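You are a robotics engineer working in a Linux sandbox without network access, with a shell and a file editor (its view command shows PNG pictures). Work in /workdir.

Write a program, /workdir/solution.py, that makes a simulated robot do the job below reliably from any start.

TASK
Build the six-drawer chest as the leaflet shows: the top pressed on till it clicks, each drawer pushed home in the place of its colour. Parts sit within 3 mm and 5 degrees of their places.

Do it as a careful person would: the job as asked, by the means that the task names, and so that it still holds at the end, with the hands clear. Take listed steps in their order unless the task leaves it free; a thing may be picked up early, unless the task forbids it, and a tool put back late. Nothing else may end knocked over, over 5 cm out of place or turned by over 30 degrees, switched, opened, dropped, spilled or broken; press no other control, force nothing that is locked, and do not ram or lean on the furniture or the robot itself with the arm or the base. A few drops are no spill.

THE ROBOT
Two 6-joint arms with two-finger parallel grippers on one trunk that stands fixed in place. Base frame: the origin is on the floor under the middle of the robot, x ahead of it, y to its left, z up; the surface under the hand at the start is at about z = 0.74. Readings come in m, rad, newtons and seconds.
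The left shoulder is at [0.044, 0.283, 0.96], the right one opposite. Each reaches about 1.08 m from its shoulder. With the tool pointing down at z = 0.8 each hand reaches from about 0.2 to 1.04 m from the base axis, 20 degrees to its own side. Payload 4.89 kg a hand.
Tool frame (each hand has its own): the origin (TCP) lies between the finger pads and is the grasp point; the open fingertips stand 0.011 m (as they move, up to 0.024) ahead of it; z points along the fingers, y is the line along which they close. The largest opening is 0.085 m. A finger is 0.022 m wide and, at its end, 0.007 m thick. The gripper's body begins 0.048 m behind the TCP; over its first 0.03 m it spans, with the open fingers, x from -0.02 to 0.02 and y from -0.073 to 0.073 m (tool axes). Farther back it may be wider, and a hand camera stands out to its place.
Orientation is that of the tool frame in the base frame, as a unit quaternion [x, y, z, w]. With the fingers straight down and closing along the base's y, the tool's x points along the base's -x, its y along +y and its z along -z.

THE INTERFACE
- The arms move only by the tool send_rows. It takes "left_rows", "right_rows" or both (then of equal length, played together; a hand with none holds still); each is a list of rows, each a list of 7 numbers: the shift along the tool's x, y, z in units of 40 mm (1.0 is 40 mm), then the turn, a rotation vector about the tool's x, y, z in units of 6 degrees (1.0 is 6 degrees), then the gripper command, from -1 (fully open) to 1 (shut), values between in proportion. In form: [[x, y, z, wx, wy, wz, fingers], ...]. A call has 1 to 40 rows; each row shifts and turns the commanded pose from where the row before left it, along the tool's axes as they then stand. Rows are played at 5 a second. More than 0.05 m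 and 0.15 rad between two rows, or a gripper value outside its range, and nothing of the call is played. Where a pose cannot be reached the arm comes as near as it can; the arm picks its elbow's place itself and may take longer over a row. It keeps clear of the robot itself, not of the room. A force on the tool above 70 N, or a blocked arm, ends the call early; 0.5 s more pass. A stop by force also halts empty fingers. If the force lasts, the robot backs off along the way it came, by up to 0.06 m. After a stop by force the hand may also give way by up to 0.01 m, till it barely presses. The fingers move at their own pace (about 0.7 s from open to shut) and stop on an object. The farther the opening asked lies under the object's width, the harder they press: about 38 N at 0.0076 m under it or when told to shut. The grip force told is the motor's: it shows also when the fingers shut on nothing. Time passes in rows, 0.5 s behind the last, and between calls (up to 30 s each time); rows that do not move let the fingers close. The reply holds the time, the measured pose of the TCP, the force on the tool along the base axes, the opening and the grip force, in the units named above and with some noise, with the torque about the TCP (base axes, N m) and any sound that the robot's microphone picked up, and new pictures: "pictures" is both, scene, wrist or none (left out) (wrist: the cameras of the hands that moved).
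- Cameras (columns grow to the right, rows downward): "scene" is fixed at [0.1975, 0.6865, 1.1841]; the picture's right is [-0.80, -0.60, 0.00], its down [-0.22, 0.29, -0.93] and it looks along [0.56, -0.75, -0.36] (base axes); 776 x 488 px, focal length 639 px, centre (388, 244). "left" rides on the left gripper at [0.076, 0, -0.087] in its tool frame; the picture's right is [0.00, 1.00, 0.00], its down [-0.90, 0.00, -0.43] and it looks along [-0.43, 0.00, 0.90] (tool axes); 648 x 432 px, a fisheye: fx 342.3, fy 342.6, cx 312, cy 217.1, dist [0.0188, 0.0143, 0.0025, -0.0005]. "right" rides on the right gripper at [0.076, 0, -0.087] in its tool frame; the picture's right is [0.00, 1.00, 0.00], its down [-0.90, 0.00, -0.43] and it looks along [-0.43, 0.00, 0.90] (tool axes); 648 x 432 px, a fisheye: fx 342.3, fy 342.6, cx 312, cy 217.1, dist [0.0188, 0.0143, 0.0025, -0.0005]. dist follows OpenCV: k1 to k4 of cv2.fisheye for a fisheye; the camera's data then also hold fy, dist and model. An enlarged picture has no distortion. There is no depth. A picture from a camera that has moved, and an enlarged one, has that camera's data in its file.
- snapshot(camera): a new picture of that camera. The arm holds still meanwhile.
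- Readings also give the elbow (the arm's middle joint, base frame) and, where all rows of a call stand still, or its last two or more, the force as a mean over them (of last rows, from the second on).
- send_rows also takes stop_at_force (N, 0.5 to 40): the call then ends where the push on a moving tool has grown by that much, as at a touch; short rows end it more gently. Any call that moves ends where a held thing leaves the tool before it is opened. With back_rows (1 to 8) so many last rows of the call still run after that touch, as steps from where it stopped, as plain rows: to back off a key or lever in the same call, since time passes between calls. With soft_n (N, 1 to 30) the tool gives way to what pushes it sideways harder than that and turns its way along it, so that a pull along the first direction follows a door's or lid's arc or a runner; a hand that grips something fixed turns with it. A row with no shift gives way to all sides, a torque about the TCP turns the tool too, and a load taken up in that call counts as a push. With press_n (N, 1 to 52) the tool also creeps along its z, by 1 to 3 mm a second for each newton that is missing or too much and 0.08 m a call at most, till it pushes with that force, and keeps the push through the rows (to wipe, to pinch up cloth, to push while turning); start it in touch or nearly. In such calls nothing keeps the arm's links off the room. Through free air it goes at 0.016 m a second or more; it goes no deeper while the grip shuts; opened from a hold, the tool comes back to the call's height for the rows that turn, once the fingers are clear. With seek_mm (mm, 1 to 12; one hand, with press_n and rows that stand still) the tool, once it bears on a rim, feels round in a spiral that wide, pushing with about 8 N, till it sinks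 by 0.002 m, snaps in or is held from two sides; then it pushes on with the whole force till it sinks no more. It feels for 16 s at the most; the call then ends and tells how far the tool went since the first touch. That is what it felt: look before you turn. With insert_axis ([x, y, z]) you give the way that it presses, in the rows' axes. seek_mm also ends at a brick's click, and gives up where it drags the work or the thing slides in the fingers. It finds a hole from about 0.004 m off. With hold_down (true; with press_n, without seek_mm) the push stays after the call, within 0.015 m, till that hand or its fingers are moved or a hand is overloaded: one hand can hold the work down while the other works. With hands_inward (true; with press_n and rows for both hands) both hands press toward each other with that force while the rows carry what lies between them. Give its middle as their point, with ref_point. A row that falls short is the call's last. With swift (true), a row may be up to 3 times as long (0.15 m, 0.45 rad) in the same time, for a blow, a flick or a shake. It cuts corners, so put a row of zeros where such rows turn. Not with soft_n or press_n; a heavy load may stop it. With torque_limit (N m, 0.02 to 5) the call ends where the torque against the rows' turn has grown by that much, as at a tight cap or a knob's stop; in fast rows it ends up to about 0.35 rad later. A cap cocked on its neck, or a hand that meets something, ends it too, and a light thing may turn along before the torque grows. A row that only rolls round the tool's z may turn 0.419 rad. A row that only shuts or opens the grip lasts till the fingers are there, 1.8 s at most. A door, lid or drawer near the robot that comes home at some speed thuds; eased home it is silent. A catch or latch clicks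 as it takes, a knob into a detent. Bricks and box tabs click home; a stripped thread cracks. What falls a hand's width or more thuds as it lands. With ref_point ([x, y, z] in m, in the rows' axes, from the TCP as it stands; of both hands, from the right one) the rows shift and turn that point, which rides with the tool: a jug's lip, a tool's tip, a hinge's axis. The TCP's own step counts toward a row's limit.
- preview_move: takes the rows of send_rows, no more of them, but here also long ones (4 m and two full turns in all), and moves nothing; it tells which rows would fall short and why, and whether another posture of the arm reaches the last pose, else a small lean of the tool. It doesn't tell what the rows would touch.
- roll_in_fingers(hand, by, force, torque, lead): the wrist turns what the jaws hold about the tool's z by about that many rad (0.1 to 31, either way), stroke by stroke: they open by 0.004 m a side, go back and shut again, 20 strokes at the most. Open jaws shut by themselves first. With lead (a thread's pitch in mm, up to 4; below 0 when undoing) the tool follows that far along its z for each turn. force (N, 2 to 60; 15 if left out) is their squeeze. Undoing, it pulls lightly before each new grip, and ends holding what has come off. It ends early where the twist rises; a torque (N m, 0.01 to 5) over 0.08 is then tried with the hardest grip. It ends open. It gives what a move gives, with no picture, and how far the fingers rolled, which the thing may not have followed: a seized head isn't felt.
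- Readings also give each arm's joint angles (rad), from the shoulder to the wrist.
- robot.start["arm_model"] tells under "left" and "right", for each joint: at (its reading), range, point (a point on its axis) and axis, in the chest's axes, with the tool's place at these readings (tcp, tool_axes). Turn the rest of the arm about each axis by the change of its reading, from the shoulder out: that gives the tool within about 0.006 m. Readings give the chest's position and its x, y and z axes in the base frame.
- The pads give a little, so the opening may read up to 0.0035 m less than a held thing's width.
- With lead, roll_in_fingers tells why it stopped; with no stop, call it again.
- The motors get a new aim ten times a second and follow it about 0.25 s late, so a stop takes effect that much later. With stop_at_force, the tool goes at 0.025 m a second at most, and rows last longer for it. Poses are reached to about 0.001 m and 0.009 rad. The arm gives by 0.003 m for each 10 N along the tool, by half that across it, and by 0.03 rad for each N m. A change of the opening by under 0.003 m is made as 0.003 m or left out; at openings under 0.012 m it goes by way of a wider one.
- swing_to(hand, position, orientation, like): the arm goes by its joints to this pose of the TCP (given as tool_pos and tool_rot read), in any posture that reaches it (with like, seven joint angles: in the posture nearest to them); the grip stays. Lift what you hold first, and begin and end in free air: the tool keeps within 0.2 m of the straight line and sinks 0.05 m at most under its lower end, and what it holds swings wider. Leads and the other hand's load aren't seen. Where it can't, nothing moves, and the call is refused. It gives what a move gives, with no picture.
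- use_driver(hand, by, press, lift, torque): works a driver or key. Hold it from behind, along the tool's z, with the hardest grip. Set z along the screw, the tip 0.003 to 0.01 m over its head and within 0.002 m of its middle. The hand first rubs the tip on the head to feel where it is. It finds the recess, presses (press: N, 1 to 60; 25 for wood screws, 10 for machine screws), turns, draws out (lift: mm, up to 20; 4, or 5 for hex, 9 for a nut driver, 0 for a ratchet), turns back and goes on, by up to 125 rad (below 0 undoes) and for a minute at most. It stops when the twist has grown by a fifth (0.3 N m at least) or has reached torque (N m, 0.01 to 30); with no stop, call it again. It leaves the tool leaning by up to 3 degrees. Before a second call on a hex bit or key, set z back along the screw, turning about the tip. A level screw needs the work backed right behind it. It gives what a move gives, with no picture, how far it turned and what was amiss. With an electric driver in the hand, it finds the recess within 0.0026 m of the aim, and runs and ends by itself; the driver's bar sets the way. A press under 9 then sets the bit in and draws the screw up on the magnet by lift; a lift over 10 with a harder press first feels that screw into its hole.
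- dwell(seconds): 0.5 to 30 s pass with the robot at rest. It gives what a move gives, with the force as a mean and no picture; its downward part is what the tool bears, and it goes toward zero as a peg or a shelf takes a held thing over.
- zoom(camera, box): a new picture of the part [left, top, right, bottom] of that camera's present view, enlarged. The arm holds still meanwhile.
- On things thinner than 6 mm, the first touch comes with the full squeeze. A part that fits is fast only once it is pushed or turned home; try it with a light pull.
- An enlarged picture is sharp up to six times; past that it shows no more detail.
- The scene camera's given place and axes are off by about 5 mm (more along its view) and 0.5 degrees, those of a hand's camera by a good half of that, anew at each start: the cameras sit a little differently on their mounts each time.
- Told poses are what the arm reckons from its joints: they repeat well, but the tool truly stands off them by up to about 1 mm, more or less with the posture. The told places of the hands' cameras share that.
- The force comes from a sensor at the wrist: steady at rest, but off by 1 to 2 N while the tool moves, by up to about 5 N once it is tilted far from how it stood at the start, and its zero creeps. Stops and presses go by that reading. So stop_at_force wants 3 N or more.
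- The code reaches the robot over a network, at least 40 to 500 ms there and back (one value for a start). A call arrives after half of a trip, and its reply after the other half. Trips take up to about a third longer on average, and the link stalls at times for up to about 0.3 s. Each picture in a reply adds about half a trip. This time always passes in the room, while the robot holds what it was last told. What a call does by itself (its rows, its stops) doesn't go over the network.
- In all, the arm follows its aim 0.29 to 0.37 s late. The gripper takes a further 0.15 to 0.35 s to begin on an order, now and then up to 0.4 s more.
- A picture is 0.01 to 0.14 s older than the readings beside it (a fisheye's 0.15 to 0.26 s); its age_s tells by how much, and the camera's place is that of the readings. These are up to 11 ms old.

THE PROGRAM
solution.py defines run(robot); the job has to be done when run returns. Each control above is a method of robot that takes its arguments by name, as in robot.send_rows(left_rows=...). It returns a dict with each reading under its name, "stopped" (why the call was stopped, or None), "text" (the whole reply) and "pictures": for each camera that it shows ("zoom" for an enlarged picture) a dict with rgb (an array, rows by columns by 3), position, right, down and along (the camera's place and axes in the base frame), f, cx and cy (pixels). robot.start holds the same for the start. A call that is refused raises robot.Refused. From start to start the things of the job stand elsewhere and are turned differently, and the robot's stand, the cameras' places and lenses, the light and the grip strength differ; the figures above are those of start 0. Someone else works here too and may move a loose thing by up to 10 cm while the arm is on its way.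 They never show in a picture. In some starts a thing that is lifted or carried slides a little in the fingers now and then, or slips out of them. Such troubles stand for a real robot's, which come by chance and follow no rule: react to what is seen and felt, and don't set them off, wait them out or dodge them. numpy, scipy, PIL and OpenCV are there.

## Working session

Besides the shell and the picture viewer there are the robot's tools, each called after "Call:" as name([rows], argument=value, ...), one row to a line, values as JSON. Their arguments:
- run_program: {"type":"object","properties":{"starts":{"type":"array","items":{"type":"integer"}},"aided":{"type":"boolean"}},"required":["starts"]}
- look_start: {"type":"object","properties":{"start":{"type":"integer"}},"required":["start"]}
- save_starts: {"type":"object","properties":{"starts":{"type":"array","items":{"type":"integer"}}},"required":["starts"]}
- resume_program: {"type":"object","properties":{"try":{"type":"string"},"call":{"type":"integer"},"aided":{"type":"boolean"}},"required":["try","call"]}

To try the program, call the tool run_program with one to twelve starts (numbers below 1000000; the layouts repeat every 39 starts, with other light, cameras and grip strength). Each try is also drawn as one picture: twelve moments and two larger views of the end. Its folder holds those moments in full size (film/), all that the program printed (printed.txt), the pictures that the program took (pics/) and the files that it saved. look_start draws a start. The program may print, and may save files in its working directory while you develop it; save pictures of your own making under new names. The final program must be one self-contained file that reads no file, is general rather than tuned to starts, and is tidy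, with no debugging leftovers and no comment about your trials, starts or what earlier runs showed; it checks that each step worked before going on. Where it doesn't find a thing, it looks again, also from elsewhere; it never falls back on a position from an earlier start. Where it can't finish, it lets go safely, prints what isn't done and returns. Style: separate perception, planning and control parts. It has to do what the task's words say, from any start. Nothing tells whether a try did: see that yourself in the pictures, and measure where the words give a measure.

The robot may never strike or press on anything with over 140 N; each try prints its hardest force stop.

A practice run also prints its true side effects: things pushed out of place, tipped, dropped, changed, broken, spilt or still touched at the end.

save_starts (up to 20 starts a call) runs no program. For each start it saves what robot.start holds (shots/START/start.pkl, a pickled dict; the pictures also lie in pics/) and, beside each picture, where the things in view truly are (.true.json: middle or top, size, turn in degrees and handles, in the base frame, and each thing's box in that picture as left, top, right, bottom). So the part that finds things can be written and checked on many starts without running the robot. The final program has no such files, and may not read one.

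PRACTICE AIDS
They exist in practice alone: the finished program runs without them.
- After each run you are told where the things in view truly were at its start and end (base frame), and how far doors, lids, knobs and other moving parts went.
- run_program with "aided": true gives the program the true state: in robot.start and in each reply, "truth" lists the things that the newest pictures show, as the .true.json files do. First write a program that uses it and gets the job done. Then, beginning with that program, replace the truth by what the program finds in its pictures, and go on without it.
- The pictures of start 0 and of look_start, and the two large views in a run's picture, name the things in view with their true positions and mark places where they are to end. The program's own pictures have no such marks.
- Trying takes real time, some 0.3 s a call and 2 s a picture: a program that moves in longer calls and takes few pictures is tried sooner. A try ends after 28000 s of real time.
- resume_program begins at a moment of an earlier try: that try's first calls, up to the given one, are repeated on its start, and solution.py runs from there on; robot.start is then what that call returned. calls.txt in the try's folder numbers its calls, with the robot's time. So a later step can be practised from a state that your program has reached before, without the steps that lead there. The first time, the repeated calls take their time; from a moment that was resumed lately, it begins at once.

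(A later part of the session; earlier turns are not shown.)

```bash
cd /workdir; cat src/p0_geometry.py src/p1_shapes.py
```

```text
"""Builds the six-drawer chest from its kit, in the order of the leaflet.

Lengths are in millimetres, angles in degrees, forces in newtons. A pose is a 4x4 matrix in the
robot's base frame unless it is said to be relative to something else.

The parts of the program: geometry, the kit's and the gripper's shapes, perception, planning,
control, and the job itself.
"""
import itertools
from dataclasses import dataclass

import cv2
import numpy as np
from scipy.spatial.transform import Rotation


class Trouble(Exception):
    """A step did not work; the message says what was seen or felt."""


class Lost(Trouble):
    """The part is no longer in the fingers."""


# ======================================================================================
# Geometry
# ======================================================================================

def pose(position=(0, 0, 0), rotation=np.eye(3)):
    matrix = np.eye(4)
    matrix[:3, :3], matrix[:3, 3] = rotation, position
    return matrix


def shift(x=0.0, y=0.0, z=0.0):
    return pose((x, y, z))


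def turn(x=0.0, y=0.0, z=0.0):
    return pose(rotation=Rotation.from_rotvec([x, y, z], degrees=True).as_matrix())


def inverse(matrix):
    return pose(-matrix[:3, 3] @ matrix[:3, :3], matrix[:3, :3].T)


def about(pivot, motion):
    """The motion, done about a pivot instead of the origin."""
    return pose(pivot) @ motion @ pose(-np.asarray(pivot, float))


def transform(matrix, points):
    return np.asarray(points, float) @ matrix[:3, :3].T + matrix[:3, 3]


def offset(start, end):
    """The shift and the rotation vector from one pose to another, in the axes of the first."""
    step = inverse(start) @ end
    return step[:3, 3], Rotation.from_matrix(step[:3, :3]).as_rotvec(degrees=True)


def heading(matrix):
    return np.degrees(np.arctan2(matrix[1, 0], matrix[0, 0]))


def wrap(angle):
    return (angle + 180) % 360 - 180


def spread(half_width, step):
    """Evenly spaced values about zero."""
    count = int(round(half_width / step))
    return np.arange(-count, count + 1) * float(step)


def tool_pose(point, yaw, pitch):
    """Fingers down at the point, leaning by pitch toward the direction yaw and closing across it."""
    return pose(point) @ turn(z=yaw) @ turn(y=180 - pitch)


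class Boxes:
    """A set of oriented boxes."""

    def __init__(self, centres, axes, halves):
        self.centres, self.axes, self.halves = centres, axes, halves

    @staticmethod
    def spanning(spans):
        """Boxes given by their x, y and z ranges."""
        spans = np.array(spans, float).reshape(-1, 3, 2)
        return Boxes(spans.mean(2), np.tile(np.eye(3), (len(spans), 1, 1)), np.ptp(spans, axis=2) / 2)

    @staticmethod
    def joined(sets):
        sets = [Boxes.spanning([]), *sets]
        return Boxes(*(np.concatenate([getattr(boxes, field) for boxes in sets])
                       for field in ("centres", "axes", "halves")))

    def at(self, matrix):
        return Boxes(transform(matrix, self.centres), matrix[:3, :3] @ self.axes, self.halves)

    def corners(self):
        signs = np.array(list(itertools.product((-1, 1), repeat=3)))
        reach = np.einsum("nij,nkj->nki", self.axes, self.halves[:, None] * signs)
        return (self.centres[:, None] + reach).reshape(-1, 3)

    def hide(self, points, eye):
        """Which of the points the boxes hide from the eye."""
        hidden = np.zeros(len(points), bool)
        rays = points - eye
        for centre, axes, half in zip(self.centres, self.axes, self.halves - 0.04):
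            origin = (eye - centre) @ axes
            pace = 1 / (axes.T @ rays.T + 1e-9)
            first, second = (-half - origin)[:, None] * pace, (half - origin)[:, None] * pace
            enter, leave = np.minimum(first, second).max(0), np.maximum(first, second).min(0)
            hidden |= (enter < leave) & (enter > 0) & (enter < 1)
        return hidden

    def clearance(self, other, enough=60.0):
        """A lower bound on the distance to other boxes, by separating axes; negative on overlap."""
        between = other.centres[None] - self.centres[:, None]
        along = np.abs(np.einsum("mij,nmi->nmj", other.axes, between)) - other.halves
        near = along.max(2, initial=-np.inf) - np.linalg.norm(self.halves, axis=1)[:, None] < enough
        mine, theirs = np.nonzero(near)
        if not len(mine):
            return enough
        own, foreign = self.axes[mine].swapaxes(1, 2), other.axes[theirs].swapaxes(1, 2)
        crossed = np.cross(own[:, :, None], foreign[:, None]).reshape(-1, 9, 3)
        axes = np.concatenate([own, foreign, crossed], 1)
        length = np.linalg.norm(axes, axis=2)
        gaps = (np.abs(axes @ between[mine, theirs][..., None])
                - np.abs(axes @ self.axes[mine]) @ self.halves[mine][..., None]
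                - np.abs(axes @ other.axes[theirs]) @ other.halves[theirs][..., None])[..., 0]
        gaps = np.where(length > 1e-3, gaps / np.maximum(length, 1e-3), -np.inf)
        return min(gaps.max(1).min(), enough)
# ======================================================================================
# Shapes of the kit's parts and of the gripper
# ======================================================================================

def sharp_edges(spans, step=2.0):
    """Points along the edges of a union of boxes.

    Each row holds a point, the edge's direction, the normals of the two faces that meet there,
    and 1 where the edge is convex.
    """
    spans = np.sort(np.array(spans, float), axis=2)
    low, high = spans[..., 0], spans[..., 1]
    unit = np.eye(3)
    rows = []
    for span, axis, ends in itertools.product(spans, range(3), itertools.product((0, 1), repeat=2)):
        across = [(axis + 1) % 3, (axis + 2) % 3]
        count = int(np.ptp(span[axis]) / step)
        points = np.zeros((count, 3))
        points[:, axis] = span[axis, 0] + (np.arange(count) + 0.5) / max(count, 1) * np.ptp(span[axis])
        points[:, across] = span[across, ends]
        sides = np.array([(a * unit[across[0]], b * unit[across[1]]) for a in (-1, 1) for b in (-1, 1)])
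        probes = (points[:, None] + 0.03 * sides.sum(1))[:, :, None]
        filled = ((probes > low) & (probes < high)).all(3).any(2)
        for point, quarters in zip(points, filled):
            if quarters.sum() == 1:
                rows.append([*point, *unit[axis], *-sides[quarters.argmax()].ravel(), 1])
            elif quarters.sum() == 3:
                rows.append([*point, *unit[axis], *sides[quarters.argmin()].ravel(), 0])
    return np.unique(np.round(rows, 3), axis=0)


def both_sides(spans):
    """The boxes and their mirror images across y = 0."""
    return [(x, (side * y[0], side * y[1]), z) for x, y, z in spans for side in (-1, 1)]


class Shape:
    """A kind of part.

    spans are its sharp-edged boxes and rounded those whose edges are of no use in a picture;
    hull stands for it in clearance checks; inner points have its look, grey or tinted, from any
    side; marks are points and directions of edges that only one of its two ends has.
    """

    def __init__(self, name, spans, inner, rounded=(), hull=None, marks=(), chamfer_from=np.inf, look="grey"):
        self.name, self.look = name, look
        self.solid = Boxes.spanning([*spans, *rounded])
        self.hull = Boxes.spanning(hull) if hull else self.solid
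        self.inner = np.array(list(itertools.product(*inner)), float)
        self.centre = self.inner.mean(0)
        self.marks = np.array(marks, float).reshape(-1, 6)
        edges = sharp_edges(spans)
        edges = edges[(edges[:, 0] < chamfer_from) | (np.abs(edges[:, 1]) < 23)]
        self.edges = np.vstack([edges[:, :6], self.marks])
        convex = edges[edges[:, 12] > 0]
        self.outline = convex[np.random.default_rng(0).permutation(len(convex))[:240]]


FLOOR = 10.0                        # top of the frame's base
POST_TOP = 130.0
POST_ROWS = (-65.8, 0.0, 65.8)
FRONT = -61.35                      # face of the front posts
COLUMNS = (32.9, -32.9)             # middles of the left and the right opening
RIB_TOPS = (46.2, 87.1)
SHELF_THICKNESS = 3.0
RISER_HEIGHT = 12.0                 # shelves lie this high above the kit's board
RACK_HEIGHT = 20.0


def frame_shape():
    """The frame; its origin is under the middle of its base, and x points to its back."""
    posts, mouth = (FLOOR, POST_TOP), (FLOOR, POST_TOP - 2)
    base = ((-61.3, 61.3), (-79.8, 79.8), (0, FLOOR))
    spans, hull = [base], [base]
    for y, (outer, wide, narrow, inner) in itertools.product(
            POST_ROWS, ((FRONT, -52.7, -51.9, -45.85), (52.35, 49.7, 48.85, 42.85))):
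        hull.append(((outer, inner), (y - 4.5, y + 4.5), posts))
        spans += [((outer, wide), (y - 4.5, y + 4.5), posts), ((wide, narrow), (y - 2.92, y + 2.92), mouth)]
        for side in (-1, 1):
            spans += [((wide, inner), (y + side * 2.92, y + side * 4.5), posts),
                      ((narrow, inner), (y + side * 2.07, y + side * 2.92), mouth)]
    spans += both_sides([((48.35, 61.35), (75.75, 79.8), posts), ((48.35, 52.55), (70.3, 75.75), posts),
                         ((56.65, 61.35), (70.3, 75.75), posts)])
    pins_and_blocks = both_sides([((-59.8, -54.8), (63.3, 68.3), (POST_TOP, POST_TOP + 8)),
                                  ((-71, -62), (68, 89), (0, 8)), ((-62, -50), (80.3, 89), (0, 8)),
                                  ((62, 71), (68, 89), (0, 8)), ((50, 62), (80.3, 89), (0, 8))])
    hull += both_sides([((48.35, 61.35), (70.3, 79.8), posts)]) + pins_and_blocks
    return Shape("frame", spans, ((-45, 0, 45), (-55, -25, 25, 55), (FLOOR,)), pins_and_blocks, hull)


FRAME = frame_shape()

# The two kinds of plate have their origin in the middle of the lower edge and x along it.
UPRIGHT = Shape(
    "upright",
    [((-44, 44), (-4.5, 4.5), (0, 118)), ((-50, 50), (-1.5, 1.5), (0, 118)),
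     ((-42.5, 42.5), (-9.5, 9.5), (33.7, 36.2)), ((-42.5, 42.5), (-9.5, 9.5), (74.6, 77.1))],
    inner=((-38, 0, 38), (0,), (50, 85, 112)))
BACK = Shape("back sheet", [((-75.5, 75.5), (-1.5, 1.5), (0, 118))], inner=((-65, 0, 65), (0,), (50, 85, 112)))

TOP = Shape(
    "top", [((-61.4, 61.4), (-79.8, 79.8), (0, 3))], inner=((-50, 0, 50), (-68, -30, 30, 68), (3,)),
    rounded=[((-8.4, 5.6), (-40, 40), (26, 36)), *both_sides([((-6.4, 3.6), (27, 37), (3, 26))])],
    marks=[(-57.3 + 3 * np.cos(a), y + 3 * np.sin(a), 3, -np.sin(a), np.cos(a), 0)
           for y in (-65.8, 65.8) for a in np.radians(np.arange(0, 360, 30))])

# Shelves and drawers have their origin at the lower front edge of what slides in, and x to the back.
SHELF = Shape(
    "shelf", [((0, 114), (-27.6, 27.6), (0, SHELF_THICKNESS)), ((0, 2), (-27.6, 27.6), (-5, 0))],
    inner=((8, 40, 74, 106), (-20, 0, 20), (SHELF_THICKNESS,)), chamfer_from=109,
    marks=[(110 + 4 * t, side * (27.6 - 2.3 * t), SHELF_THICKNESS, 0.867, -side * 0.498, 0)
           for side in (-1, 1) for t in (0.35, 0.5, 0.65)])
KNOB = ((-18.4, -2.4), (-9, 9), (13, 23))
DRAWER_FRONT = ((-2.4, 0), (-29.75, 29.75), (0, 36))
DRAWER = Shape(
    "drawer",
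    [((0, 112), (-26.9, 26.9), (0, 3)), ((106, 112), (-26.9, 26.9), (3, 30)), DRAWER_FRONT,
     *both_sides([((0, 106), (24.4, 26.9), (3, 30))])],
    inner=((6, 38, 72, 104), (-20, 0, 20), (22,)), rounded=[KNOB], chamfer_from=107, look="tinted")
DRAWER_COLOURS = ("red", "yellow", "blue")


@dataclass(eq=False)
class Body:
    """One part, where it was last seen."""
    shape: Shape
    pose: np.ndarray
    colour: str = "grey"
    seat: np.ndarray = None         # its place relative to the frame, once it is built in

    @property
    def name(self):
        return self.shape.name if self.colour == "grey" else f"{self.colour} {self.shape.name}"

    @property
    def centre(self):
        return transform(self.pose, self.shape.centre)

    @property
    def hull(self):
        return self.shape.hull.at(self.pose)


FULL_OPENING = 85.2


def fingertip(opening):
    """How far the fingertips stand ahead of the TCP; they swing on links of 57 mm."""
    return 57 * np.sqrt(1 - (opening / 114 - 0.096) ** 2) - 32.2


def gripper_boxes(opening):
    """The gripper with its camera and the wrist behind it, in the tool frame."""
    inner, tip = opening / 2, fingertip(opening)
    width = np.interp(opening, (0, 21, 59, 85), (63, 66, 70, 76))
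    fingers = both_sides([((-11, 11), (inner, inner + 7.5), (tip - 6, tip)),
                          ((-11, 11), (inner, inner + 13.5), (tip - 38, tip - 6)),
                          ((-15, 15), (inner, inner + 22), (tip - 45, tip - 38)),
                          ((-20, 20), (inner, inner + 34), (-48, tip - 45))])
    return Boxes.spanning(fingers + [
        ((-20, 20), (-width, width), (-78, -48)), ((-32, 32), (-width, width), (-103, -78)),
        ((-40, 40), (-40, 40), (-182, -103)), ((-60, 60), (-60, 60), (-302, -182)),
        ((-58, -33), (-19, 19), (-122, -82)),
        ((63, 102), (-16, 16), (-118, -81)), ((30, 63), (-16, 16), (-118, -97))])
```

```bash
cd /workdir; cat src/p2_perception.py
```

```text
# ======================================================================================
# Perception
# ======================================================================================

def told_pose(picture):
    axes = np.array([picture["right"], picture["down"], picture["along"]]).T
    return pose(1000 * np.asarray(picture["position"]), Rotation.from_matrix(axes).as_matrix())


def colour_masks(rgb):
    """Where a picture is clearly red, yellow or blue; where it is tinted so, even under glare; where it is grey."""
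    red, green, blue = cv2.GaussianBlur(rgb, (0, 0), 0.8).astype(np.float32).transpose(2, 0, 1) + 4
    masks = {"red": (red > 1.55 * green) & (blue > 0.6 * green) & (red > 1.4 * blue),
             "yellow": (red < 1.7 * green) & (blue < 0.58 * green),
             "blue": (blue > 1.3 * red) & (blue > 1.15 * green),
             "grey": (red < 1.3 * blue) & (blue < 1.45 * red)}
    masks["tinted"] = (masks["red"] | (blue < 0.68 * green) | ((red > 1.12 * green) & (blue > 0.9 * green))
                       | ((blue > 1.14 * red) & (blue > 1.06 * green)))
    return masks


class Camera:
    """The camera on one hand, and how it truly sits on its mount."""

    def __init__(self, robot, hand, tool):
        self.robot, self.hand = robot, hand
        self.lens = robot.snapshot(camera=hand)["pictures"][hand]
        self.on_tool = inverse(tool) @ told_pose(self.lens)
        self.mount_error = np.eye(4)

    def fisheye_pixels(self, tool, points):
        local = transform(inverse(tool @ self.on_tool @ self.mount_error), points)
        radius = np.hypot(local[:, 0], local[:, 1]) + 1e-9
        angle = np.arctan2(radius, local[:, 2])
        bent = angle * np.polyval([*self.lens["dist"][::-1], 1], angle ** 2)
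        focal, centre = (self.lens["f"], self.lens["fy"]), (self.lens["cx"], self.lens["cy"])
        return local[:, :2] * (bent / radius)[:, None] * focal + centre

    def look(self, tool, points, blockers):
        """An enlarged picture of the points, as far as they are in view."""
        height, width = self.lens["rgb"].shape[:2]
        pixels = np.clip(self.fisheye_pixels(tool, points), 0, (width, height))
        low, high = pixels.min(0), pixels.max(0)
        size = np.minimum(np.maximum(high - low + 12, 64), (width, height))
        corner = np.clip((low + high - size) / 2, 0, (width, height) - size)
        box = [int(value) for value in (*corner, *(corner + size))]
        return View(self.robot.zoom(camera=self.hand, box=box)["pictures"]["zoom"], self, blockers)


class View:
    """An undistorted picture with its camera's pose, and the grippers that may stand in it."""

    DIRECTIONS = 8

    def __init__(self, picture, camera, blockers):
        self.rgb, self.camera, self.blockers = np.ascontiguousarray(picture["rgb"]), camera, blockers
        self.focal, self.centre = picture["f"], np.array([picture["cx"], picture["cy"]])
        self.told = told_pose(picture)
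        self.arm_error = np.eye(4)
        self.colours = colour_masks(self.rgb)
        self._tones, self._distances = {}, None

    @property
    def pose(self):
        return self.told @ self.camera.mount_error @ self.arm_error

    def project(self, points):
        """The points' pixels, and whether they lie within the picture."""
        local = transform(inverse(self.pose), points)
        pixels = self.focal * local[..., :2] / np.maximum(local[..., 2:], 1) + self.centre
        inside = (local[..., 2] > 20) & (pixels > 4).all(-1) & (pixels < np.array(self.rgb.shape[1::-1]) - 4).all(-1)
        return pixels, inside

    def ray(self, pixel):
        direction = self.pose[:3, :3] @ [*((pixel - self.centre) / self.focal), 1]
        return direction / np.linalg.norm(direction)

    def tones(self, blur):
        """The picture, smoothed, on a scale where dark and light edges count alike."""
        if blur not in self._tones:
            self._tones[blur] = cv2.GaussianBlur(20 * np.sqrt(self.rgb.astype(np.float32) + 8), (0, 0), blur)
        return self._tones[blur]

    def edge_distances(self):
        """For each direction of edge, how far each pixel lies from such an edge."""
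        if self._distances is None:
            slopes = np.array([cv2.Sobel(self.tones(1.0), cv2.CV_32F, *order) for order in ((1, 0), (0, 1))])
            strongest = (slopes ** 2).sum(0).argmax(2)[None, ..., None]
            across, down = np.take_along_axis(slopes, strongest, 3)[..., 0]
            edges = cv2.Canny(across.astype(np.int16), down.astype(np.int16), 16, 28, L2gradient=True) > 0
            direction = np.degrees(np.arctan2(down, across)) + 90
            self._distances = np.array([
                cv2.distanceTransform(np.uint8(~(edges & (np.abs(wrap(2 * (direction - angle))) < 44))), cv2.DIST_L2, 3)
                for angle in np.arange(self.DIRECTIONS) * 180 / self.DIRECTIONS])
        return self._distances

    def edges_across(self, pixels, normals, reach, blur):
        """The strongest edges along each normal: their offsets in pixels, and their strengths up to 1."""
        steps = np.arange(-reach, reach + 1)
        profile = 0
        for aside in (-2, 0, 2):
            spots = pixels + aside * normals[:, ::-1] * (1, -1) - 0.5
            spots = np.float32(spots[:, None] + steps[:, None] * normals[:, None])
            profile = profile + cv2.remap(self.tones(blur), spots[..., 0], spots[..., 1], cv2.INTER_LINEAR,
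                                          borderMode=cv2.BORDER_REPLICATE) / 3
        slope = np.linalg.norm(profile[:, 2:] - profile[:, :-2], axis=2) / 2
        before, here, after = slope[:, :-2], slope[:, 1:-1], slope[:, 2:]
        peak = (here > before) & (here >= after) & (here > 1.8 / np.sqrt(blur))
        offsets = steps[2:-2] + peak * 0.5 * (before - after) / np.minimum(before - 2 * here + after, -1e-6)
        strengths = peak * here / (here + 5)
        best = np.argsort(-strengths, axis=1)[:, :6]
        return np.take_along_axis(offsets, best, 1), np.take_along_axis(strengths, best, 1)


class Sighting:
    """The edges of one body that one view should show."""

    def __init__(self, view, body, others, edges=None):
        self.view, self.body = view, body
        edges = body.shape.edges if edges is None else edges
        edges = edges[view.project(transform(body.pose, edges[:, :3]))[1]]
        solids = Boxes.joined([view.blockers, *(each.shape.solid.at(each.pose) for each in {body, *others})])
        self.edges = edges[~solids.hide(transform(body.pose, edges[:, :3]), view.pose[:3, 3])]

    def measure(self, scale):
        """Looks for edges within a few times scale of where the body's pose puts them.

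        Gives for each edge point its place, the direction in space across the edge, the offsets
        of the edges found along it, their strengths and how exactly they can be told.
        """
        view = self.view
        points = transform(self.body.pose, self.edges[:, :3])
        rays = points - view.pose[:3, 3]
        across = np.cross(rays, self.edges[:, 3:] @ self.body.pose[:3, :3].T)
        across /= np.linalg.norm(across, axis=1, keepdims=True) + 1e-9
        normals = across @ view.pose[:3, :2]
        normals /= np.linalg.norm(normals, axis=1, keepdims=True) + 1e-9
        pixels, inside = view.project(points)
        density = np.maximum(((view.project(points + 0.01 * across)[0] - pixels) * normals).sum(1) / 0.01, 0.05)
        typical = scale * np.median(density)
        offsets, strengths = view.edges_across(pixels, normals, int(max(6, 3 * typical + 3)), max(1, round(typical / 4)))
        return points, across, offsets / density[:, None], strengths * inside[:, None], np.maximum(scale, 0.6 / density)


def support(body, views, others=(), edges=None, least=0.3):
    """The share of the body's visible edges that the views show where its pose puts them.

    It is lessened where less than the share least of all the edges is visible.
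    """
    edges = body.shape.edges if edges is None else edges
    found = total = 0
    for view in views:
        sighting = Sighting(view, body, others, edges)
        if len(sighting.edges):
            _, _, offsets, strengths, widths = sighting.measure(0.2)
            found += ((np.abs(offsets) < 1.6 * widths[:, None]) & (strengths > 0)).any(1).sum()
            total += len(offsets)
    return found / max(total, least * len(edges))


def refine(views, bodies, freedom, scales, others=(), arm_error=(0.5, 0.05), mount_error=None):
    """Moves bodies so that their edges fall on those in the views.

    freedom maps each body that may move to the spreads of its shift and turn (own axes) and the
    point that it turns about; the other bodies only help to place the views. Each view may be
    off by arm_error, and with mount_error the cameras' mounts are calibrated as well.
    """
    priors = {body: spreads for body, (spreads, _) in freedom.items()}
    priors.update({view: np.repeat(arm_error, 3) for view in views})
    if mount_error:
        priors.update({view.camera: np.repeat(mount_error, 3) for view in views})
    slots = {key: slice(6 * index, 6 * index + 6) for index, key in enumerate(priors)}
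    stiffness = np.concatenate(list(priors.values())) ** -2.0
    total = np.zeros(len(stiffness))
    for view in views:
        view.arm_error = np.eye(4)

    def leverage(matrix, points, across):
        return np.hstack([across @ matrix[:3, :3],
                          np.radians(np.cross(points - matrix[:3, 3], across) @ matrix[:3, :3])])

    for stage, scale in enumerate(scales):
        if stage % 3 == 0:
            sightings = [Sighting(view, body, [*bodies, *others]) for view in views for body in bodies]
            sightings = [sighting for sighting in sightings if len(sighting.edges)]
        if not sightings:
            return
        blocks = []
        for sighting in sightings:
            view, body = sighting.view, sighting.body
            points, across, *found = sighting.measure(scale)
            slopes = np.zeros((len(points), len(total)))
            if body in freedom:
                slopes[:, slots[body]] = leverage(body.pose @ pose(freedom[body][1]), points, across)
            for key in {view, view.camera} & set(slots):
                slopes[:, slots[key]] = -leverage(view.pose, points, across)
            blocks.append((slopes, *found))
        step = robust_step(*map(np.concatenate, zip(*blocks)), stiffness, total)
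        total += step
        for key, slot in slots.items():
            motion = pose(step[slot][:3]) @ turn(*step[slot][3:])
            if key in freedom:
                key.pose = key.pose @ about(freedom[key][1], motion)
            elif key in views:
                key.arm_error = key.arm_error @ motion
            else:
                key.mount_error = key.mount_error @ motion


def robust_step(slopes, offsets, strengths, widths, stiffness, total):
    """Least squares in which each edge point leans on the found edges that suit it best."""
    step = np.zeros(len(total))
    for _ in range(8):
        shares = strengths * np.exp(-0.5 * ((offsets - (slopes @ step)[:, None]) / widths[:, None]) ** 2)
        shares /= shares.sum(1, keepdims=True) + 0.05
        weights = 0.1 / widths ** 2      # neighbouring points on an edge are far from independent
        normal = slopes.T @ (slopes * (weights * shares.sum(1))[:, None]) + np.diag(stiffness)
        step = np.linalg.solve(normal, slopes.T @ (weights * (shares * offsets).sum(1)) - stiffness * total)
    return step


def placed(points, poses):
    """The points under each of many poses."""
    return points @ poses[:, :3, :3].swapaxes(1, 2) + poses[:, None, :3, 3]


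def colour_scores(shape, poses, view):
    """For each pose, the share of the shape's inner points that have its look."""
    pixels, inside = view.project(placed(shape.inner, poses))
    pixels = np.where(inside[..., None], pixels, 0).astype(int)
    return (view.colours[shape.look][pixels[..., 1], pixels[..., 0]] & inside).mean(1)


def outline_scores(outline, poses, view, tolerance):
    """For each pose, how much of the outline lies within tolerance of an edge that runs the same way."""
    pixels, inside = view.project(placed(outline[:, :3], poses))
    along = view.project(placed(outline[:, :3] + outline[:, 3:6], poses))[0] - pixels
    rays = (view.pose[:3, 3] - poses[:, None, :3, 3]) @ poses[:, :3, :3] - outline[:, :3]
    facing = np.einsum("npk,pfk->npf", rays, outline[:, 6:12].reshape(-1, 2, 3)).max(2) > 0
    direction = np.rint(np.arctan2(along[..., 1], along[..., 0]) / np.pi * View.DIRECTIONS).astype(int)
    pixels = np.where(inside[..., None], pixels, 0).astype(int)
    apart = view.edge_distances()[direction % View.DIRECTIONS, pixels[..., 1], pixels[..., 0]]
    apart = apart * np.linalg.norm(rays[:, :1], axis=2) / view.focal
    return (np.exp(-0.5 * (apart / tolerance) ** 2) * (inside & facing)).sum(1) / (facing.sum(1) + 1)


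def rank_poses(shape, poses, views, tolerance=2.5):
    """The more promising of many poses, best first; each is judged by the view that suits it best."""
    def scores(score):
        best = np.zeros(len(poses))
        for view in views:
            shown = np.flatnonzero(view.project(placed(shape.centre[None], poses)[:, 0])[1])
            for batch in np.array_split(shown, len(shown) // 2000 + 1):
                best[batch] = np.maximum(best[batch], score(poses[batch], view))
        return best

    poses = poses[scores(lambda batch, view: colour_scores(shape, batch, view)) >= 0.6]
    for points, keep in ((24, 6000), (200, 6000)):
        order = np.argsort(-scores(lambda batch, view: outline_scores(shape.outline[:points], batch, view, tolerance)))
        poses = poses[order[:keep]]
    return poses


def level_poses(shape, views, middle, half_size, yaws):
    """Level poses at the height of middle, all over a region, wherever the views show the shape's look."""
    spots = np.array(list(itertools.product(spread(half_size[0], 4), spread(half_size[1], 4), (0,)))) + middle
    coloured = np.zeros(len(spots), bool)
    for view in views:
        pixels, inside = view.project(spots + (0, 0, shape.centre[2]))
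        pixels = np.where(inside[:, None], pixels, 0).astype(int)
        coloured |= cv2.dilate(np.uint8(view.colours[shape.look]), np.ones((9, 9)))[pixels[:, 1], pixels[:, 0]] & inside > 0
    turned = np.array([turn(z=yaw) @ shift(*-shape.centre[:2]) for yaw in yaws])
    poses = np.repeat(turned[None], coloured.sum(), 0)
    poses[..., :3, 3] += spots[coloured, None]
    return poses.reshape(-1, 4, 4)


COARSE_TO_FINE = (3, 2, 1.3, 0.8, 0.5, 0.3, 0.2)
FIXED = 1e-3
LYING = (6, 6, 1.0, FIXED, FIXED, 6)
STANDING = (6, 6, 1.0, 1.5, 0.3, 6)
FOUND = 0.6                         # the least support of a part that counts as seen
SURE = 0.8                          # with this much, no better match is looked for among the lying parts


def resting_freedom(body):
    return {body: (STANDING if body.shape in (UPRIGHT, BACK) else LYING, body.shape.centre * (1, 1, 0))}


def showing(body, views):
    return [view for view in views if view.project(transform(body.pose, body.shape.inner))[1].mean() > 0.6]


def fit_resting(body, views, others, arm_error=(0.5, 0.05)):
    """Refines the pose of a part that rests on the board; gives its support."""
    views = showing(body, views)
    refine(views, [body], resting_freedom(body), COARSE_TO_FINE, others, arm_error)
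    return support(body, views, others)


def fit_held(part, tool, frame, views, others):
    """Refines where a held part and the frame are, one against the other; gives the part's support.

    The part can slide along the pads and turn about their normal, but hardly otherwise.
    """
    in_part = inverse(part.pose) @ tool
    normal = np.abs(in_part[:3, 1])
    freedom = {part: ((*(3.0 - 2.6 * normal), *(0.6 + 3.4 * normal)), in_part[:3, 3]),
               frame: ((1, 1, 1, FIXED, FIXED, 0.4), (0, 0, 0))}
    refine(views, [part, frame], freedom, (*COARSE_TO_FINE, 0.12, 0.12), others)
    return support(part, views, [frame, *others], least=0.1)


def drawer_colour(body, views):
    inside = transform(body.pose, list(itertools.product(range(2, 112, 4), range(-26, 27, 4), (15,))))
    votes = np.zeros(len(DRAWER_COLOURS))
    for view in views:
        pixels, shown = view.project(inside)
        columns, rows = pixels[shown].astype(int).T
        votes += [view.colours[colour][rows, columns].sum() for colour in DRAWER_COLOURS]
    return DRAWER_COLOURS[votes.argmax()]


def find(shape, views, poses, count, others=(), arm_error=(0.5, 0.05)):
    """Up to count parts of one kind that stand near any of the poses, where no other part does."""
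    def outside(body):
        low, high = body.shape.inner.min(0)[:2] - 20, body.shape.inner.max(0)[:2] + 20
        centres = transform(inverse(body.pose), placed(shape.centre[None], poses)[:, 0])[:, :2]
        return poses[((centres < low) | (centres > high)).any(1)]

    for other in others:
        poses = outside(other)
    poses, ratings, found = rank_poses(shape, poses, views), {}, []
    sure = SURE if shape in (DRAWER, SHELF, TOP) else FOUND + 0.05
    while len(poses) and len(ratings) < count + 6 and sum(each >= sure for each in ratings.values()) < count:
        guesses = [Body(shape, poses[0])]
        if shape is DRAWER:
            guesses += [Body(shape, poses[0] @ about(shape.centre + (x, 0, 0), turn(z=180))) for x in (-1.5, 1)]
        fits = [fit_resting(guess, views, others, arm_error) for guess in guesses]
        body = guesses[np.argmax(fits)]
        ratings[body] = max(fits)
        debug_print("  candidate", body.name, describe(body.pose), np.round(fits, 2))  # DBG
        ends = placed(shape.inner[[0, -1]], poses)
        poses = poses[np.linalg.norm(ends - ends[0], axis=2).max(1) > 12]
        if ratings[body] >= sure:
            poses = outside(body)
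    for body in sorted(ratings, key=ratings.get, reverse=True):
        taken = Boxes.joined(each.hull for each in [*others, *found])
        if ratings[body] >= FOUND and len(found) < count and body.hull.clearance(taken) > -3:
            if shape is DRAWER:
                body.colour = drawer_colour(body, views)
            elif len(shape.marks):
                right_way_round(body, views, others)
            found.append(body)
    return found


def right_way_round(body, views, others):
    """Turns a top or a shelf end for end if its marks show at the other end; tells if they showed."""
    reversed_pose = body.pose @ about(body.shape.centre, turn(z=180))
    ratings = [support(Body(body.shape, each), views, others, body.shape.marks, least=1)
               for each in (body.pose, reversed_pose)]
    debug_print("  marks", body.name, np.round(ratings, 2))  # DBG
    if ratings[1] > ratings[0] + 0.25:
        body.pose = reversed_pose
    return abs(ratings[1] - ratings[0]) > 0.25


def read_leaflet(view, least_fill):
    """Finds the drawing of the finished chest: six fronts in two columns, two of each colour.

    Gives the colours by row from the bottom and by column from the left, and the drawing's
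    pixel; or None.
    """
    masks = np.array([view.colours[colour] for colour in DRAWER_COLOURS])
    coloured = cv2.morphologyEx(np.uint8(masks.any(0)), cv2.MORPH_OPEN, np.ones((2, 2)))
    joint = int(view.focal / 100) + 1
    count, labels = cv2.connectedComponents(cv2.dilate(coloured, np.ones((joint, joint))))
    up = view.pose[2, :2] / np.linalg.norm(view.pose[2, :2])
    right = np.array([-up[1], up[0]])
    best_fill, best = least_fill, None
    for label in range(1, count):
        pixels = np.argwhere((labels == label) & (coloured > 0))[:, ::-1]
        if len(pixels) < 250 or not masks[:, pixels[:, 1], pixels[:, 0]].any(1).all():
            continue
        corners = [pixels[np.argmax(pixels @ (across * right + height * up))]
                   for across, height in ((-1, -1), (1, -1), (1, 1), (-1, 1))]
        if not 0.8 < np.linalg.norm(corners[1] - corners[0]) / (np.linalg.norm(corners[3] - corners[0]) + 1) < 2.2:
            continue
        warp = cv2.getPerspectiveTransform(np.float32(corners), np.float32([(0, 0), (60, 0), (60, 60), (0, 60)]))
        fills = np.array([cv2.warpPerspective(np.float32(mask), warp, (60, 60)).reshape(3, 20, 2, 30).mean((1, 3))
                          for mask in masks])
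        winners = fills.argmax(0)
        fill = (2 * fills.max(0) - fills.sum(0)).min()
        debug_print("  leaflet cluster", pixels.mean(0).round(), len(pixels), winners.tolist(), round(fill, 2))  # DBG
        if fill > best_fill and (np.bincount(winners.ravel(), minlength=3) == 2).all():
            best_fill, best = fill, ([[DRAWER_COLOURS[index] for index in row] for row in winners], np.mean(corners, 0))
    return best


def triangulate(sightlines):
    """The point nearest to some lines, each given by a point and a direction."""
    across = [np.eye(3) - np.outer(direction, direction) for _, direction in sightlines]
    return np.linalg.solve(sum(across), sum(matrix @ point for matrix, (point, _) in zip(across, sightlines)))
```

```bash
cd /workdir; cat src/p3_planning.py src/p4_control.py
```

```text
# ======================================================================================
# Planning
# ======================================================================================

class Reach:
    """The geometry of one arm: a turning base, two long links and three wrist joints."""

    SLACK = 10.0                    # kept back from the stretched-out arm
    ROLL_LIMIT = 168.0

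    def __init__(self, model, chest_position):
        points, axes = 1000 * (np.array(model["point"]) + chest_position), np.array(model["axis"])
        flat = points - np.outer(points @ axes[1], axes[1])
        self.base = points[0]
        self.aside = (points[6] - points[0]) @ axes[1]
        self.links = np.linalg.norm(flat[3] - flat[1]), np.linalg.norm(flat[4] - flat[3])
        self.wrist_length = abs((points[6] - points[5]) @ axes[5])
        self.tool_length = (1000 * (np.array(model["tcp"]) + chest_position) - points[5]) @ model["tool_axes"][2]

    def posture(self, tool):
        """The base's turn, the end of the forearm, and the two bends of the wrist."""
        last = tool[:3, 3] - self.tool_length * tool[:3, 2]
        x, y, _ = last - self.base
        swing = np.arctan2(y, x) - np.arcsin(self.aside / max(np.hypot(x, y), 200))
        normal = np.array([-np.sin(swing), np.cos(swing), 0])
        link = np.cross(tool[:3, 2], normal)
        first = last - self.wrist_length * link / np.linalg.norm(link)
        return np.degrees(swing), first - self.aside * normal, first, last

    def spare(self, tool):
        """How much farther the arm could stretch; negative where it cannot take the pose."""
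        _, forearm_end, first, last = self.posture(tool)
        if -tool[:3, 0] @ (last - first) / self.wrist_length < np.cos(np.radians(self.ROLL_LIMIT)):
            return -1.0
        return sum(self.links) - self.SLACK - np.linalg.norm(forearm_end - self.base)

    def boxes(self, tool):
        """The forearm and the wrist."""
        _, forearm_end, first, last = self.posture(tool)
        span = forearm_end - self.base
        length = min(np.linalg.norm(span), sum(self.links))
        along = span / np.linalg.norm(span)
        upward = np.array([0, 0, 1]) - along[2] * along
        foot = (length ** 2 + self.links[0] ** 2 - self.links[1] ** 2) / (2 * length)
        rise = np.sqrt(max(self.links[0] ** 2 - foot ** 2, 0))
        elbow = self.base + foot * along + rise * upward / np.linalg.norm(upward)
        rods = []
        for start, end in ((elbow, forearm_end), (forearm_end, first), (first, last)):
            rod_length = np.linalg.norm(end - start)
            placed = pose(start, Rotation.align_vectors([end - start], [(0, 0, 1)])[0].as_matrix())
            rods.append(Boxes.spanning([((-45, 45), (-45, 45), (-55, rod_length + 45))]).at(placed))
        return Boxes.joined(rods)

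    def between(self, start, end, step, angle_step):
        """Poses along a straight line, turning the way round that the wrist allows."""
        def coordinates(tool):
            lean = Rotation.align_vectors([tool[:3, 2]], [(0, 0, -1)])[0]
            swing = self.posture(tool)[0]
            yaw = heading(pose(rotation=lean.inv().as_matrix()) @ tool @ turn(y=180))
            return np.array([*tool[:3, 3], *lean.as_rotvec(degrees=True), swing + wrap(yaw - swing)])

        first = coordinates(start)
        change = coordinates(end) - first
        angle = np.linalg.norm(change[3:6]) + abs(change[6])
        count = int(max(np.linalg.norm(change[:3]) / step, angle / angle_step) - 1e-6) + 1
        return [pose(each[:3]) @ turn(*each[3:6]) @ tool_pose((0, 0, 0), each[6], 0)
                for each in first + np.outer(np.arange(1, count + 1) / count, change)]


def plan_route(reach, start, goal, clearance, margin=14.0):
    """Corner poses of a free way from start to goal: straight if it can, else over the top; or None."""
    def raised(tool, height):
        corner = shift(z=max(height - tool[2, 3], 0)) @ tool
        inward = (reach.base - tool[:3, 3]) * (1, 1, 0)
        for _ in range(20):
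            if reach.spare(corner) < 0:
                corner = pose(10 * inward / np.linalg.norm(inward)) @ corner
        return corner

    def free(first, last):
        for tool in reach.between(first, last, 12, 4):
            needed = min(margin, *(room - 0.5 + 0.15 * max(np.linalg.norm(tool[:3, 3] - end[:3, 3]) - 40, 0)
                                   for end, room in ends))
            if reach.spare(tool) < least_spare or clearance(tool) < needed:
                return False
        return True

    ends = [(start, clearance(start)), (goal, clearance(goal))]
    least_spare = min(reach.spare(start), 0) - 3
    if reach.spare(goal) < 0:
        return None
    if free(start, goal):
        return [goal]
    line = reach.between(start, goal, 20, 10)
    midway = line[len(line) // 2]
    inward = shift(y=-120 * np.sign(reach.base[1])) @ midway
    for first, last in ((start, goal), (midway, goal), (start, midway), (inward, goal), (start, inward)):
        for height in min(start[2, 3], goal[2, 3]) + np.arange(40, 480, 40):
            corners = [start, raised(first, height), raised(last, height), goal]
            if all(free(*leg) for leg in (corners[1:3], corners[:2], corners[2:])):
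                return corners[1:]
    return None


def viewing_pose(target, yaw, pitch, distance):
    """The tool pose that puts the target in the part of the picture which the fingers leave free."""
    tool = tool_pose((0, 0, 0), yaw, pitch)
    return pose(target - transform(tool, np.array([76, 0, -87]) + distance * np.array([-0.2, 0, 0.98]))) @ tool


def most_different(tools, count):
    """Some of the poses, turned as far from one another as they can be."""
    chosen = tools[:1]
    while len(chosen) < min(count, len(tools)):
        chosen.append(max(tools, key=lambda tool: min(np.linalg.norm(offset(tool, each)[1]) for each in chosen)))
    return chosen


TABLE_HEIGHT = 740.0
BOARD_THICKNESS = 12.0
# The bench stands in a corner: the two walls and the window with its sill, relative to the frame.
ROOM = Boxes.spanning([((-2000, 600), (-900, -720), (-750, 1500)), ((420, 600), (-900, 1500), (-750, 1500)),
                       ((-2000, -456), (-720, -512), (540, 1500))])


class Scene:
    """What is known to stand on the table."""

    def __init__(self):
        self.frame = None
        self.parts = []
        self.colours = None         # of the drawers, by row from the bottom and column from the left
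        self.leaflet = Boxes.spanning([])
        self.surveyed = False

    @property
    def bodies(self):
        return [self.frame, *self.parts] if self.frame else []

    @property
    def board_height(self):
        return self.frame.pose[2, 3] if self.frame else TABLE_HEIGHT + BOARD_THICKNESS

    def without(self, *bodies):
        return [body for body in self.bodies if body not in bodies]

    def follow_frame(self):
        """Puts the built-in parts where the frame's pose has them."""
        for part in self.parts:
            if part.seat is not None:
                part.pose = self.frame.pose @ part.seat

    def loose(self, shape, colour="grey"):
        return [part for part in self.parts if (part.shape, part.colour) == (shape, colour) and part.seat is None]

    @property
    def walls(self):
        return ROOM.at(self.frame.pose) if self.frame else Boxes.spanning([])

    def obstacles(self, *ignored):
        """The table and what is on it; till the survey is done, all that could stand there."""
        height = self.board_height + (0 if self.surveyed else 190)
        table = Boxes.spanning([((450, 1400), (-1000, 1000), (500, height))])
        return Boxes.joined([table, self.leaflet, *(body.hull for body in self.without(*ignored))])


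# Places of the parts, relative to the frame.
UPRIGHT_SEATS = [shift(-1.5, y, FLOOR) for y in POST_ROWS]
BACK_SEAT = shift(54.6, 0, FLOOR) @ turn(z=90)
TOP_SEAT = shift(z=POST_TOP)
SHELF_SEATS = [shift(FRONT, y, z) for z in RIB_TOPS for y in COLUMNS]
DRAWER_SEATS = [[shift(FRONT, y, z) for y in COLUMNS] for z in (FLOOR, *np.add(RIB_TOPS, SHELF_THICKNESS))]


@dataclass
class Grip:
    """A way to hold a part: the tool's pose relative to it, its width between the pads, and the opening before."""
    tool: np.ndarray
    width: float
    opening: float


def plate_grip(shape, along, pitch):
    """On the upper edge, with the hand toward the plate's -x end."""
    height, width = (113, 9) if shape is UPRIGHT else (120, 3)
    return Grip(tool_pose((along, 0, height), 0, pitch), width, 32)


def top_grip(side, pitch):
    return Grip(tool_pose((-1.4, 0, 37), 90 * side, pitch), 14, 45)


def shelf_grip(pitch):
    """Across the front end, with the fingertips just clear of the board."""
    depth = fingertip(55) * np.cos(np.radians(pitch)) + 11 * np.sin(np.radians(pitch))
    return Grip(tool_pose((5, 0, depth + 3.5 - RISER_HEIGHT), 0, pitch), 55.2, 68)


def drawer_grip(along, yaw, pitch, opening=66):
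    return Grip(tool_pose((along, 0, 30), yaw, pitch), 53.8, opening)


def drawer_grips():
    """The ways to hold a drawer only to move it: across its body, else by one wall."""
    across = [drawer_grip(along, yaw, pitch, opening) for along, yaw, pitch, opening
              in itertools.product((25, 55, 90), (0, 180), (0, 15, 30), (68, 61))]
    by_side = [Grip(tool_pose((55, side * 25.65, 36), yaw, pitch), 2.5, 16)
               for side, yaw, pitch in itertools.product((-1, 1), (0, 180), (0, 20))]
    by_back = [Grip(tool_pose((109, 0, 36), yaw, pitch), 6, 20) for yaw, pitch in itertools.product((-90, 90), (0, 15))]
    return across, by_side + by_back


def squared(part_pose, tool, grip):
    """Where a part goes when the pads close on it: square to them and midway between them."""
    in_hand = inverse(tool) @ part_pose
    normal = in_hand[:3, :3] @ grip.tool[:3, 1]
    motion = pose(rotation=Rotation.align_vectors([(0, 1, 0)], [normal])[0].as_matrix())
    in_hand = motion @ in_hand
    in_hand[1, 3] -= transform(in_hand, grip.tool[:3, 3])[1]
    return tool @ in_hand


def pushing_pose(point, pitch):
    """The shut fingers with their foremost corner at the point, leaning toward +x."""
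    return tool_pose(point, 0, pitch) @ shift(11, 0, -fingertip(0))
# ======================================================================================
# Control
# ======================================================================================

class Arm:
    """One arm with its gripper and camera."""

    def __init__(self, robot, hand):
        self.robot, self.hand = robot, hand
        self.side = 1 if hand == "left" else -1
        self.reach = Reach(robot.start["arm_model"][hand], robot.start["chest position"])
        self._read(robot.start)
        self.aim = self.tool        # the commanded pose, from which the next row starts
        self.command = -1.0
        self.camera = Camera(robot, hand, self.tool)
        self.held = None
        self.in_hand = None         # the held part's pose relative to the tool
        self.grip = None
        self.dice = np.random.default_rng(1)

    def _read(self, reply):
        def value(name):
            return np.asarray(reply[f"{self.hand}_{name}"], float)

        self.tool = pose(1000 * value("tool_pos"), Rotation.from_quat(value("tool_rot")).as_matrix())
        self.force = value("mean force" if f"{self.hand}_mean force" in reply else "ft_force")
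        self.opening = float(np.clip(1000 * value("finger_gap"), 0, FULL_OPENING))
        self.text = reply["text"]

    def hold(self, body):
        self.held, self.in_hand = body, inverse(self.tool) @ body.pose

    def tool_for(self, part_pose):
        """The tool pose that puts the held part there."""
        return part_pose @ inverse(self.in_hand)

    def boxes(self, tool=None, opening=None):
        tool = self.tool if tool is None else tool
        gripper = gripper_boxes(self.opening if opening is None else opening)
        return Boxes.joined([gripper.at(tool), self.reach.boxes(tool)])

    def _send(self, rows, **options):
        """Plays rows; gives the reason if the robot stopped them."""
        reply = self.robot.send_rows(**{f"{self.hand}_rows": rows}, pictures="none", **options)
        self._read(reply)
        if self.held:
            self.held.pose = self.tool @ self.in_hand
        if reply["stopped"]:
            self.aim = self.tool
        debug_reply(self, reply)  # DBG
        if self.held and self.opening < self.grip.width - 5:
            raise Lost(f"the {self.held.name} slipped out of the {self.hand} hand")
        return reply["stopped"]

    def _play(self, poses, **options):
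        for start in range(0, len(poses), 40):
            rows = []
            for tool in poses[start:start + 40]:
                distance, angle = offset(self.aim, tool)
                step = np.where(np.abs([*distance, *angle]) < 1e-6, 0, [*distance / 40, *angle / 6])
                rows.append([*map(float, step), self.command])
                self.aim = tool
            stopped = self._send(rows, **options)
            if stopped:
                return stopped
        return None

    def _path(self, corners, step, angle_step, pause):
        poses = [self.aim]
        for corner in corners:
            poses += self.reach.between(poses[-1], corner, step, angle_step) + [corner] * pause
        return poses[1:] + poses[-1:] * (2 - pause)

    def move(self, *corners, step=None):
        """Goes through free air along straight lines."""
        step = step or (30 if self.held else 45)
        stopped = self._play(self._path(corners, step, min(step / 5, 8), 1))
        if stopped:
            raise Trouble(f"the {self.hand} arm was stopped: {stopped}")
        distance, angle = offset(self.aim, self.tool)
        if np.linalg.norm(distance) > 10:
            self.aim = self.tool
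            raise Trouble(f"the {self.hand} arm fell short by {np.linalg.norm(distance):.0f} mm")
        # Each landing scatters a little; only the part of the error that lasts is taken into the aim.
        share = 1.0 if np.linalg.norm(distance) > 1.5 or np.linalg.norm(angle) > 0.7 else 0.25
        self.aim = self.aim @ pose(share * distance) @ turn(*share * angle)

    def feel(self, *corners, force, step):
        """Goes along straight lines till it meets something; tells whether it did."""
        return bool(self._play(self._path(corners, step, max(step / 3, 0.4), 0), stop_at_force=force))

    def settle(self, part_pose, points, tolerance, tries=10):
        """Brings points of the held part to within tolerance (its own axes) of where part_pose has them.

        The joints stick, so that small corrections do nothing: the arm steps off and lands afresh.
        """
        for attempt in range(tries):
            if attempt:
                signs = self.dice.choice((-1, 1), 3)
                aside = self.tool_for(part_pose @ shift(-1.5, 1.5 * signs[0], 1.5)) @ turn(*0.5 * signs)
                self.move(aside, self.tool_for(part_pose), step=10)
            else:
                self.move(self.tool_for(part_pose), step=10)
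            error = transform(inverse(part_pose) @ self.held.pose, points) - points
            if (np.abs(error) <= np.multiply(tolerance, 1 + 0.1 * attempt)).all():
                break
        debug_print("  settled after", attempt + 1, error.round(2).tolist())  # DBG

    def set_opening(self, opening):
        self.command = float(np.clip(1 - 2 * opening / FULL_OPENING, -1, 1))
        self._send([[0.0] * 6 + [self.command]])

    def grasp(self, part, grip):
        self.set_opening(0)
        if abs(self.opening - grip.width + 1) > 4:
            self.set_opening(grip.opening)
            raise Trouble(f"the {self.hand} hand did not close on the {part.name}")
        self.grip = grip
        part.pose = squared(part.pose, self.tool, grip)
        self.hold(part)

    def let_go(self, opening):
        self.held = None
        self.set_opening(opening)
```

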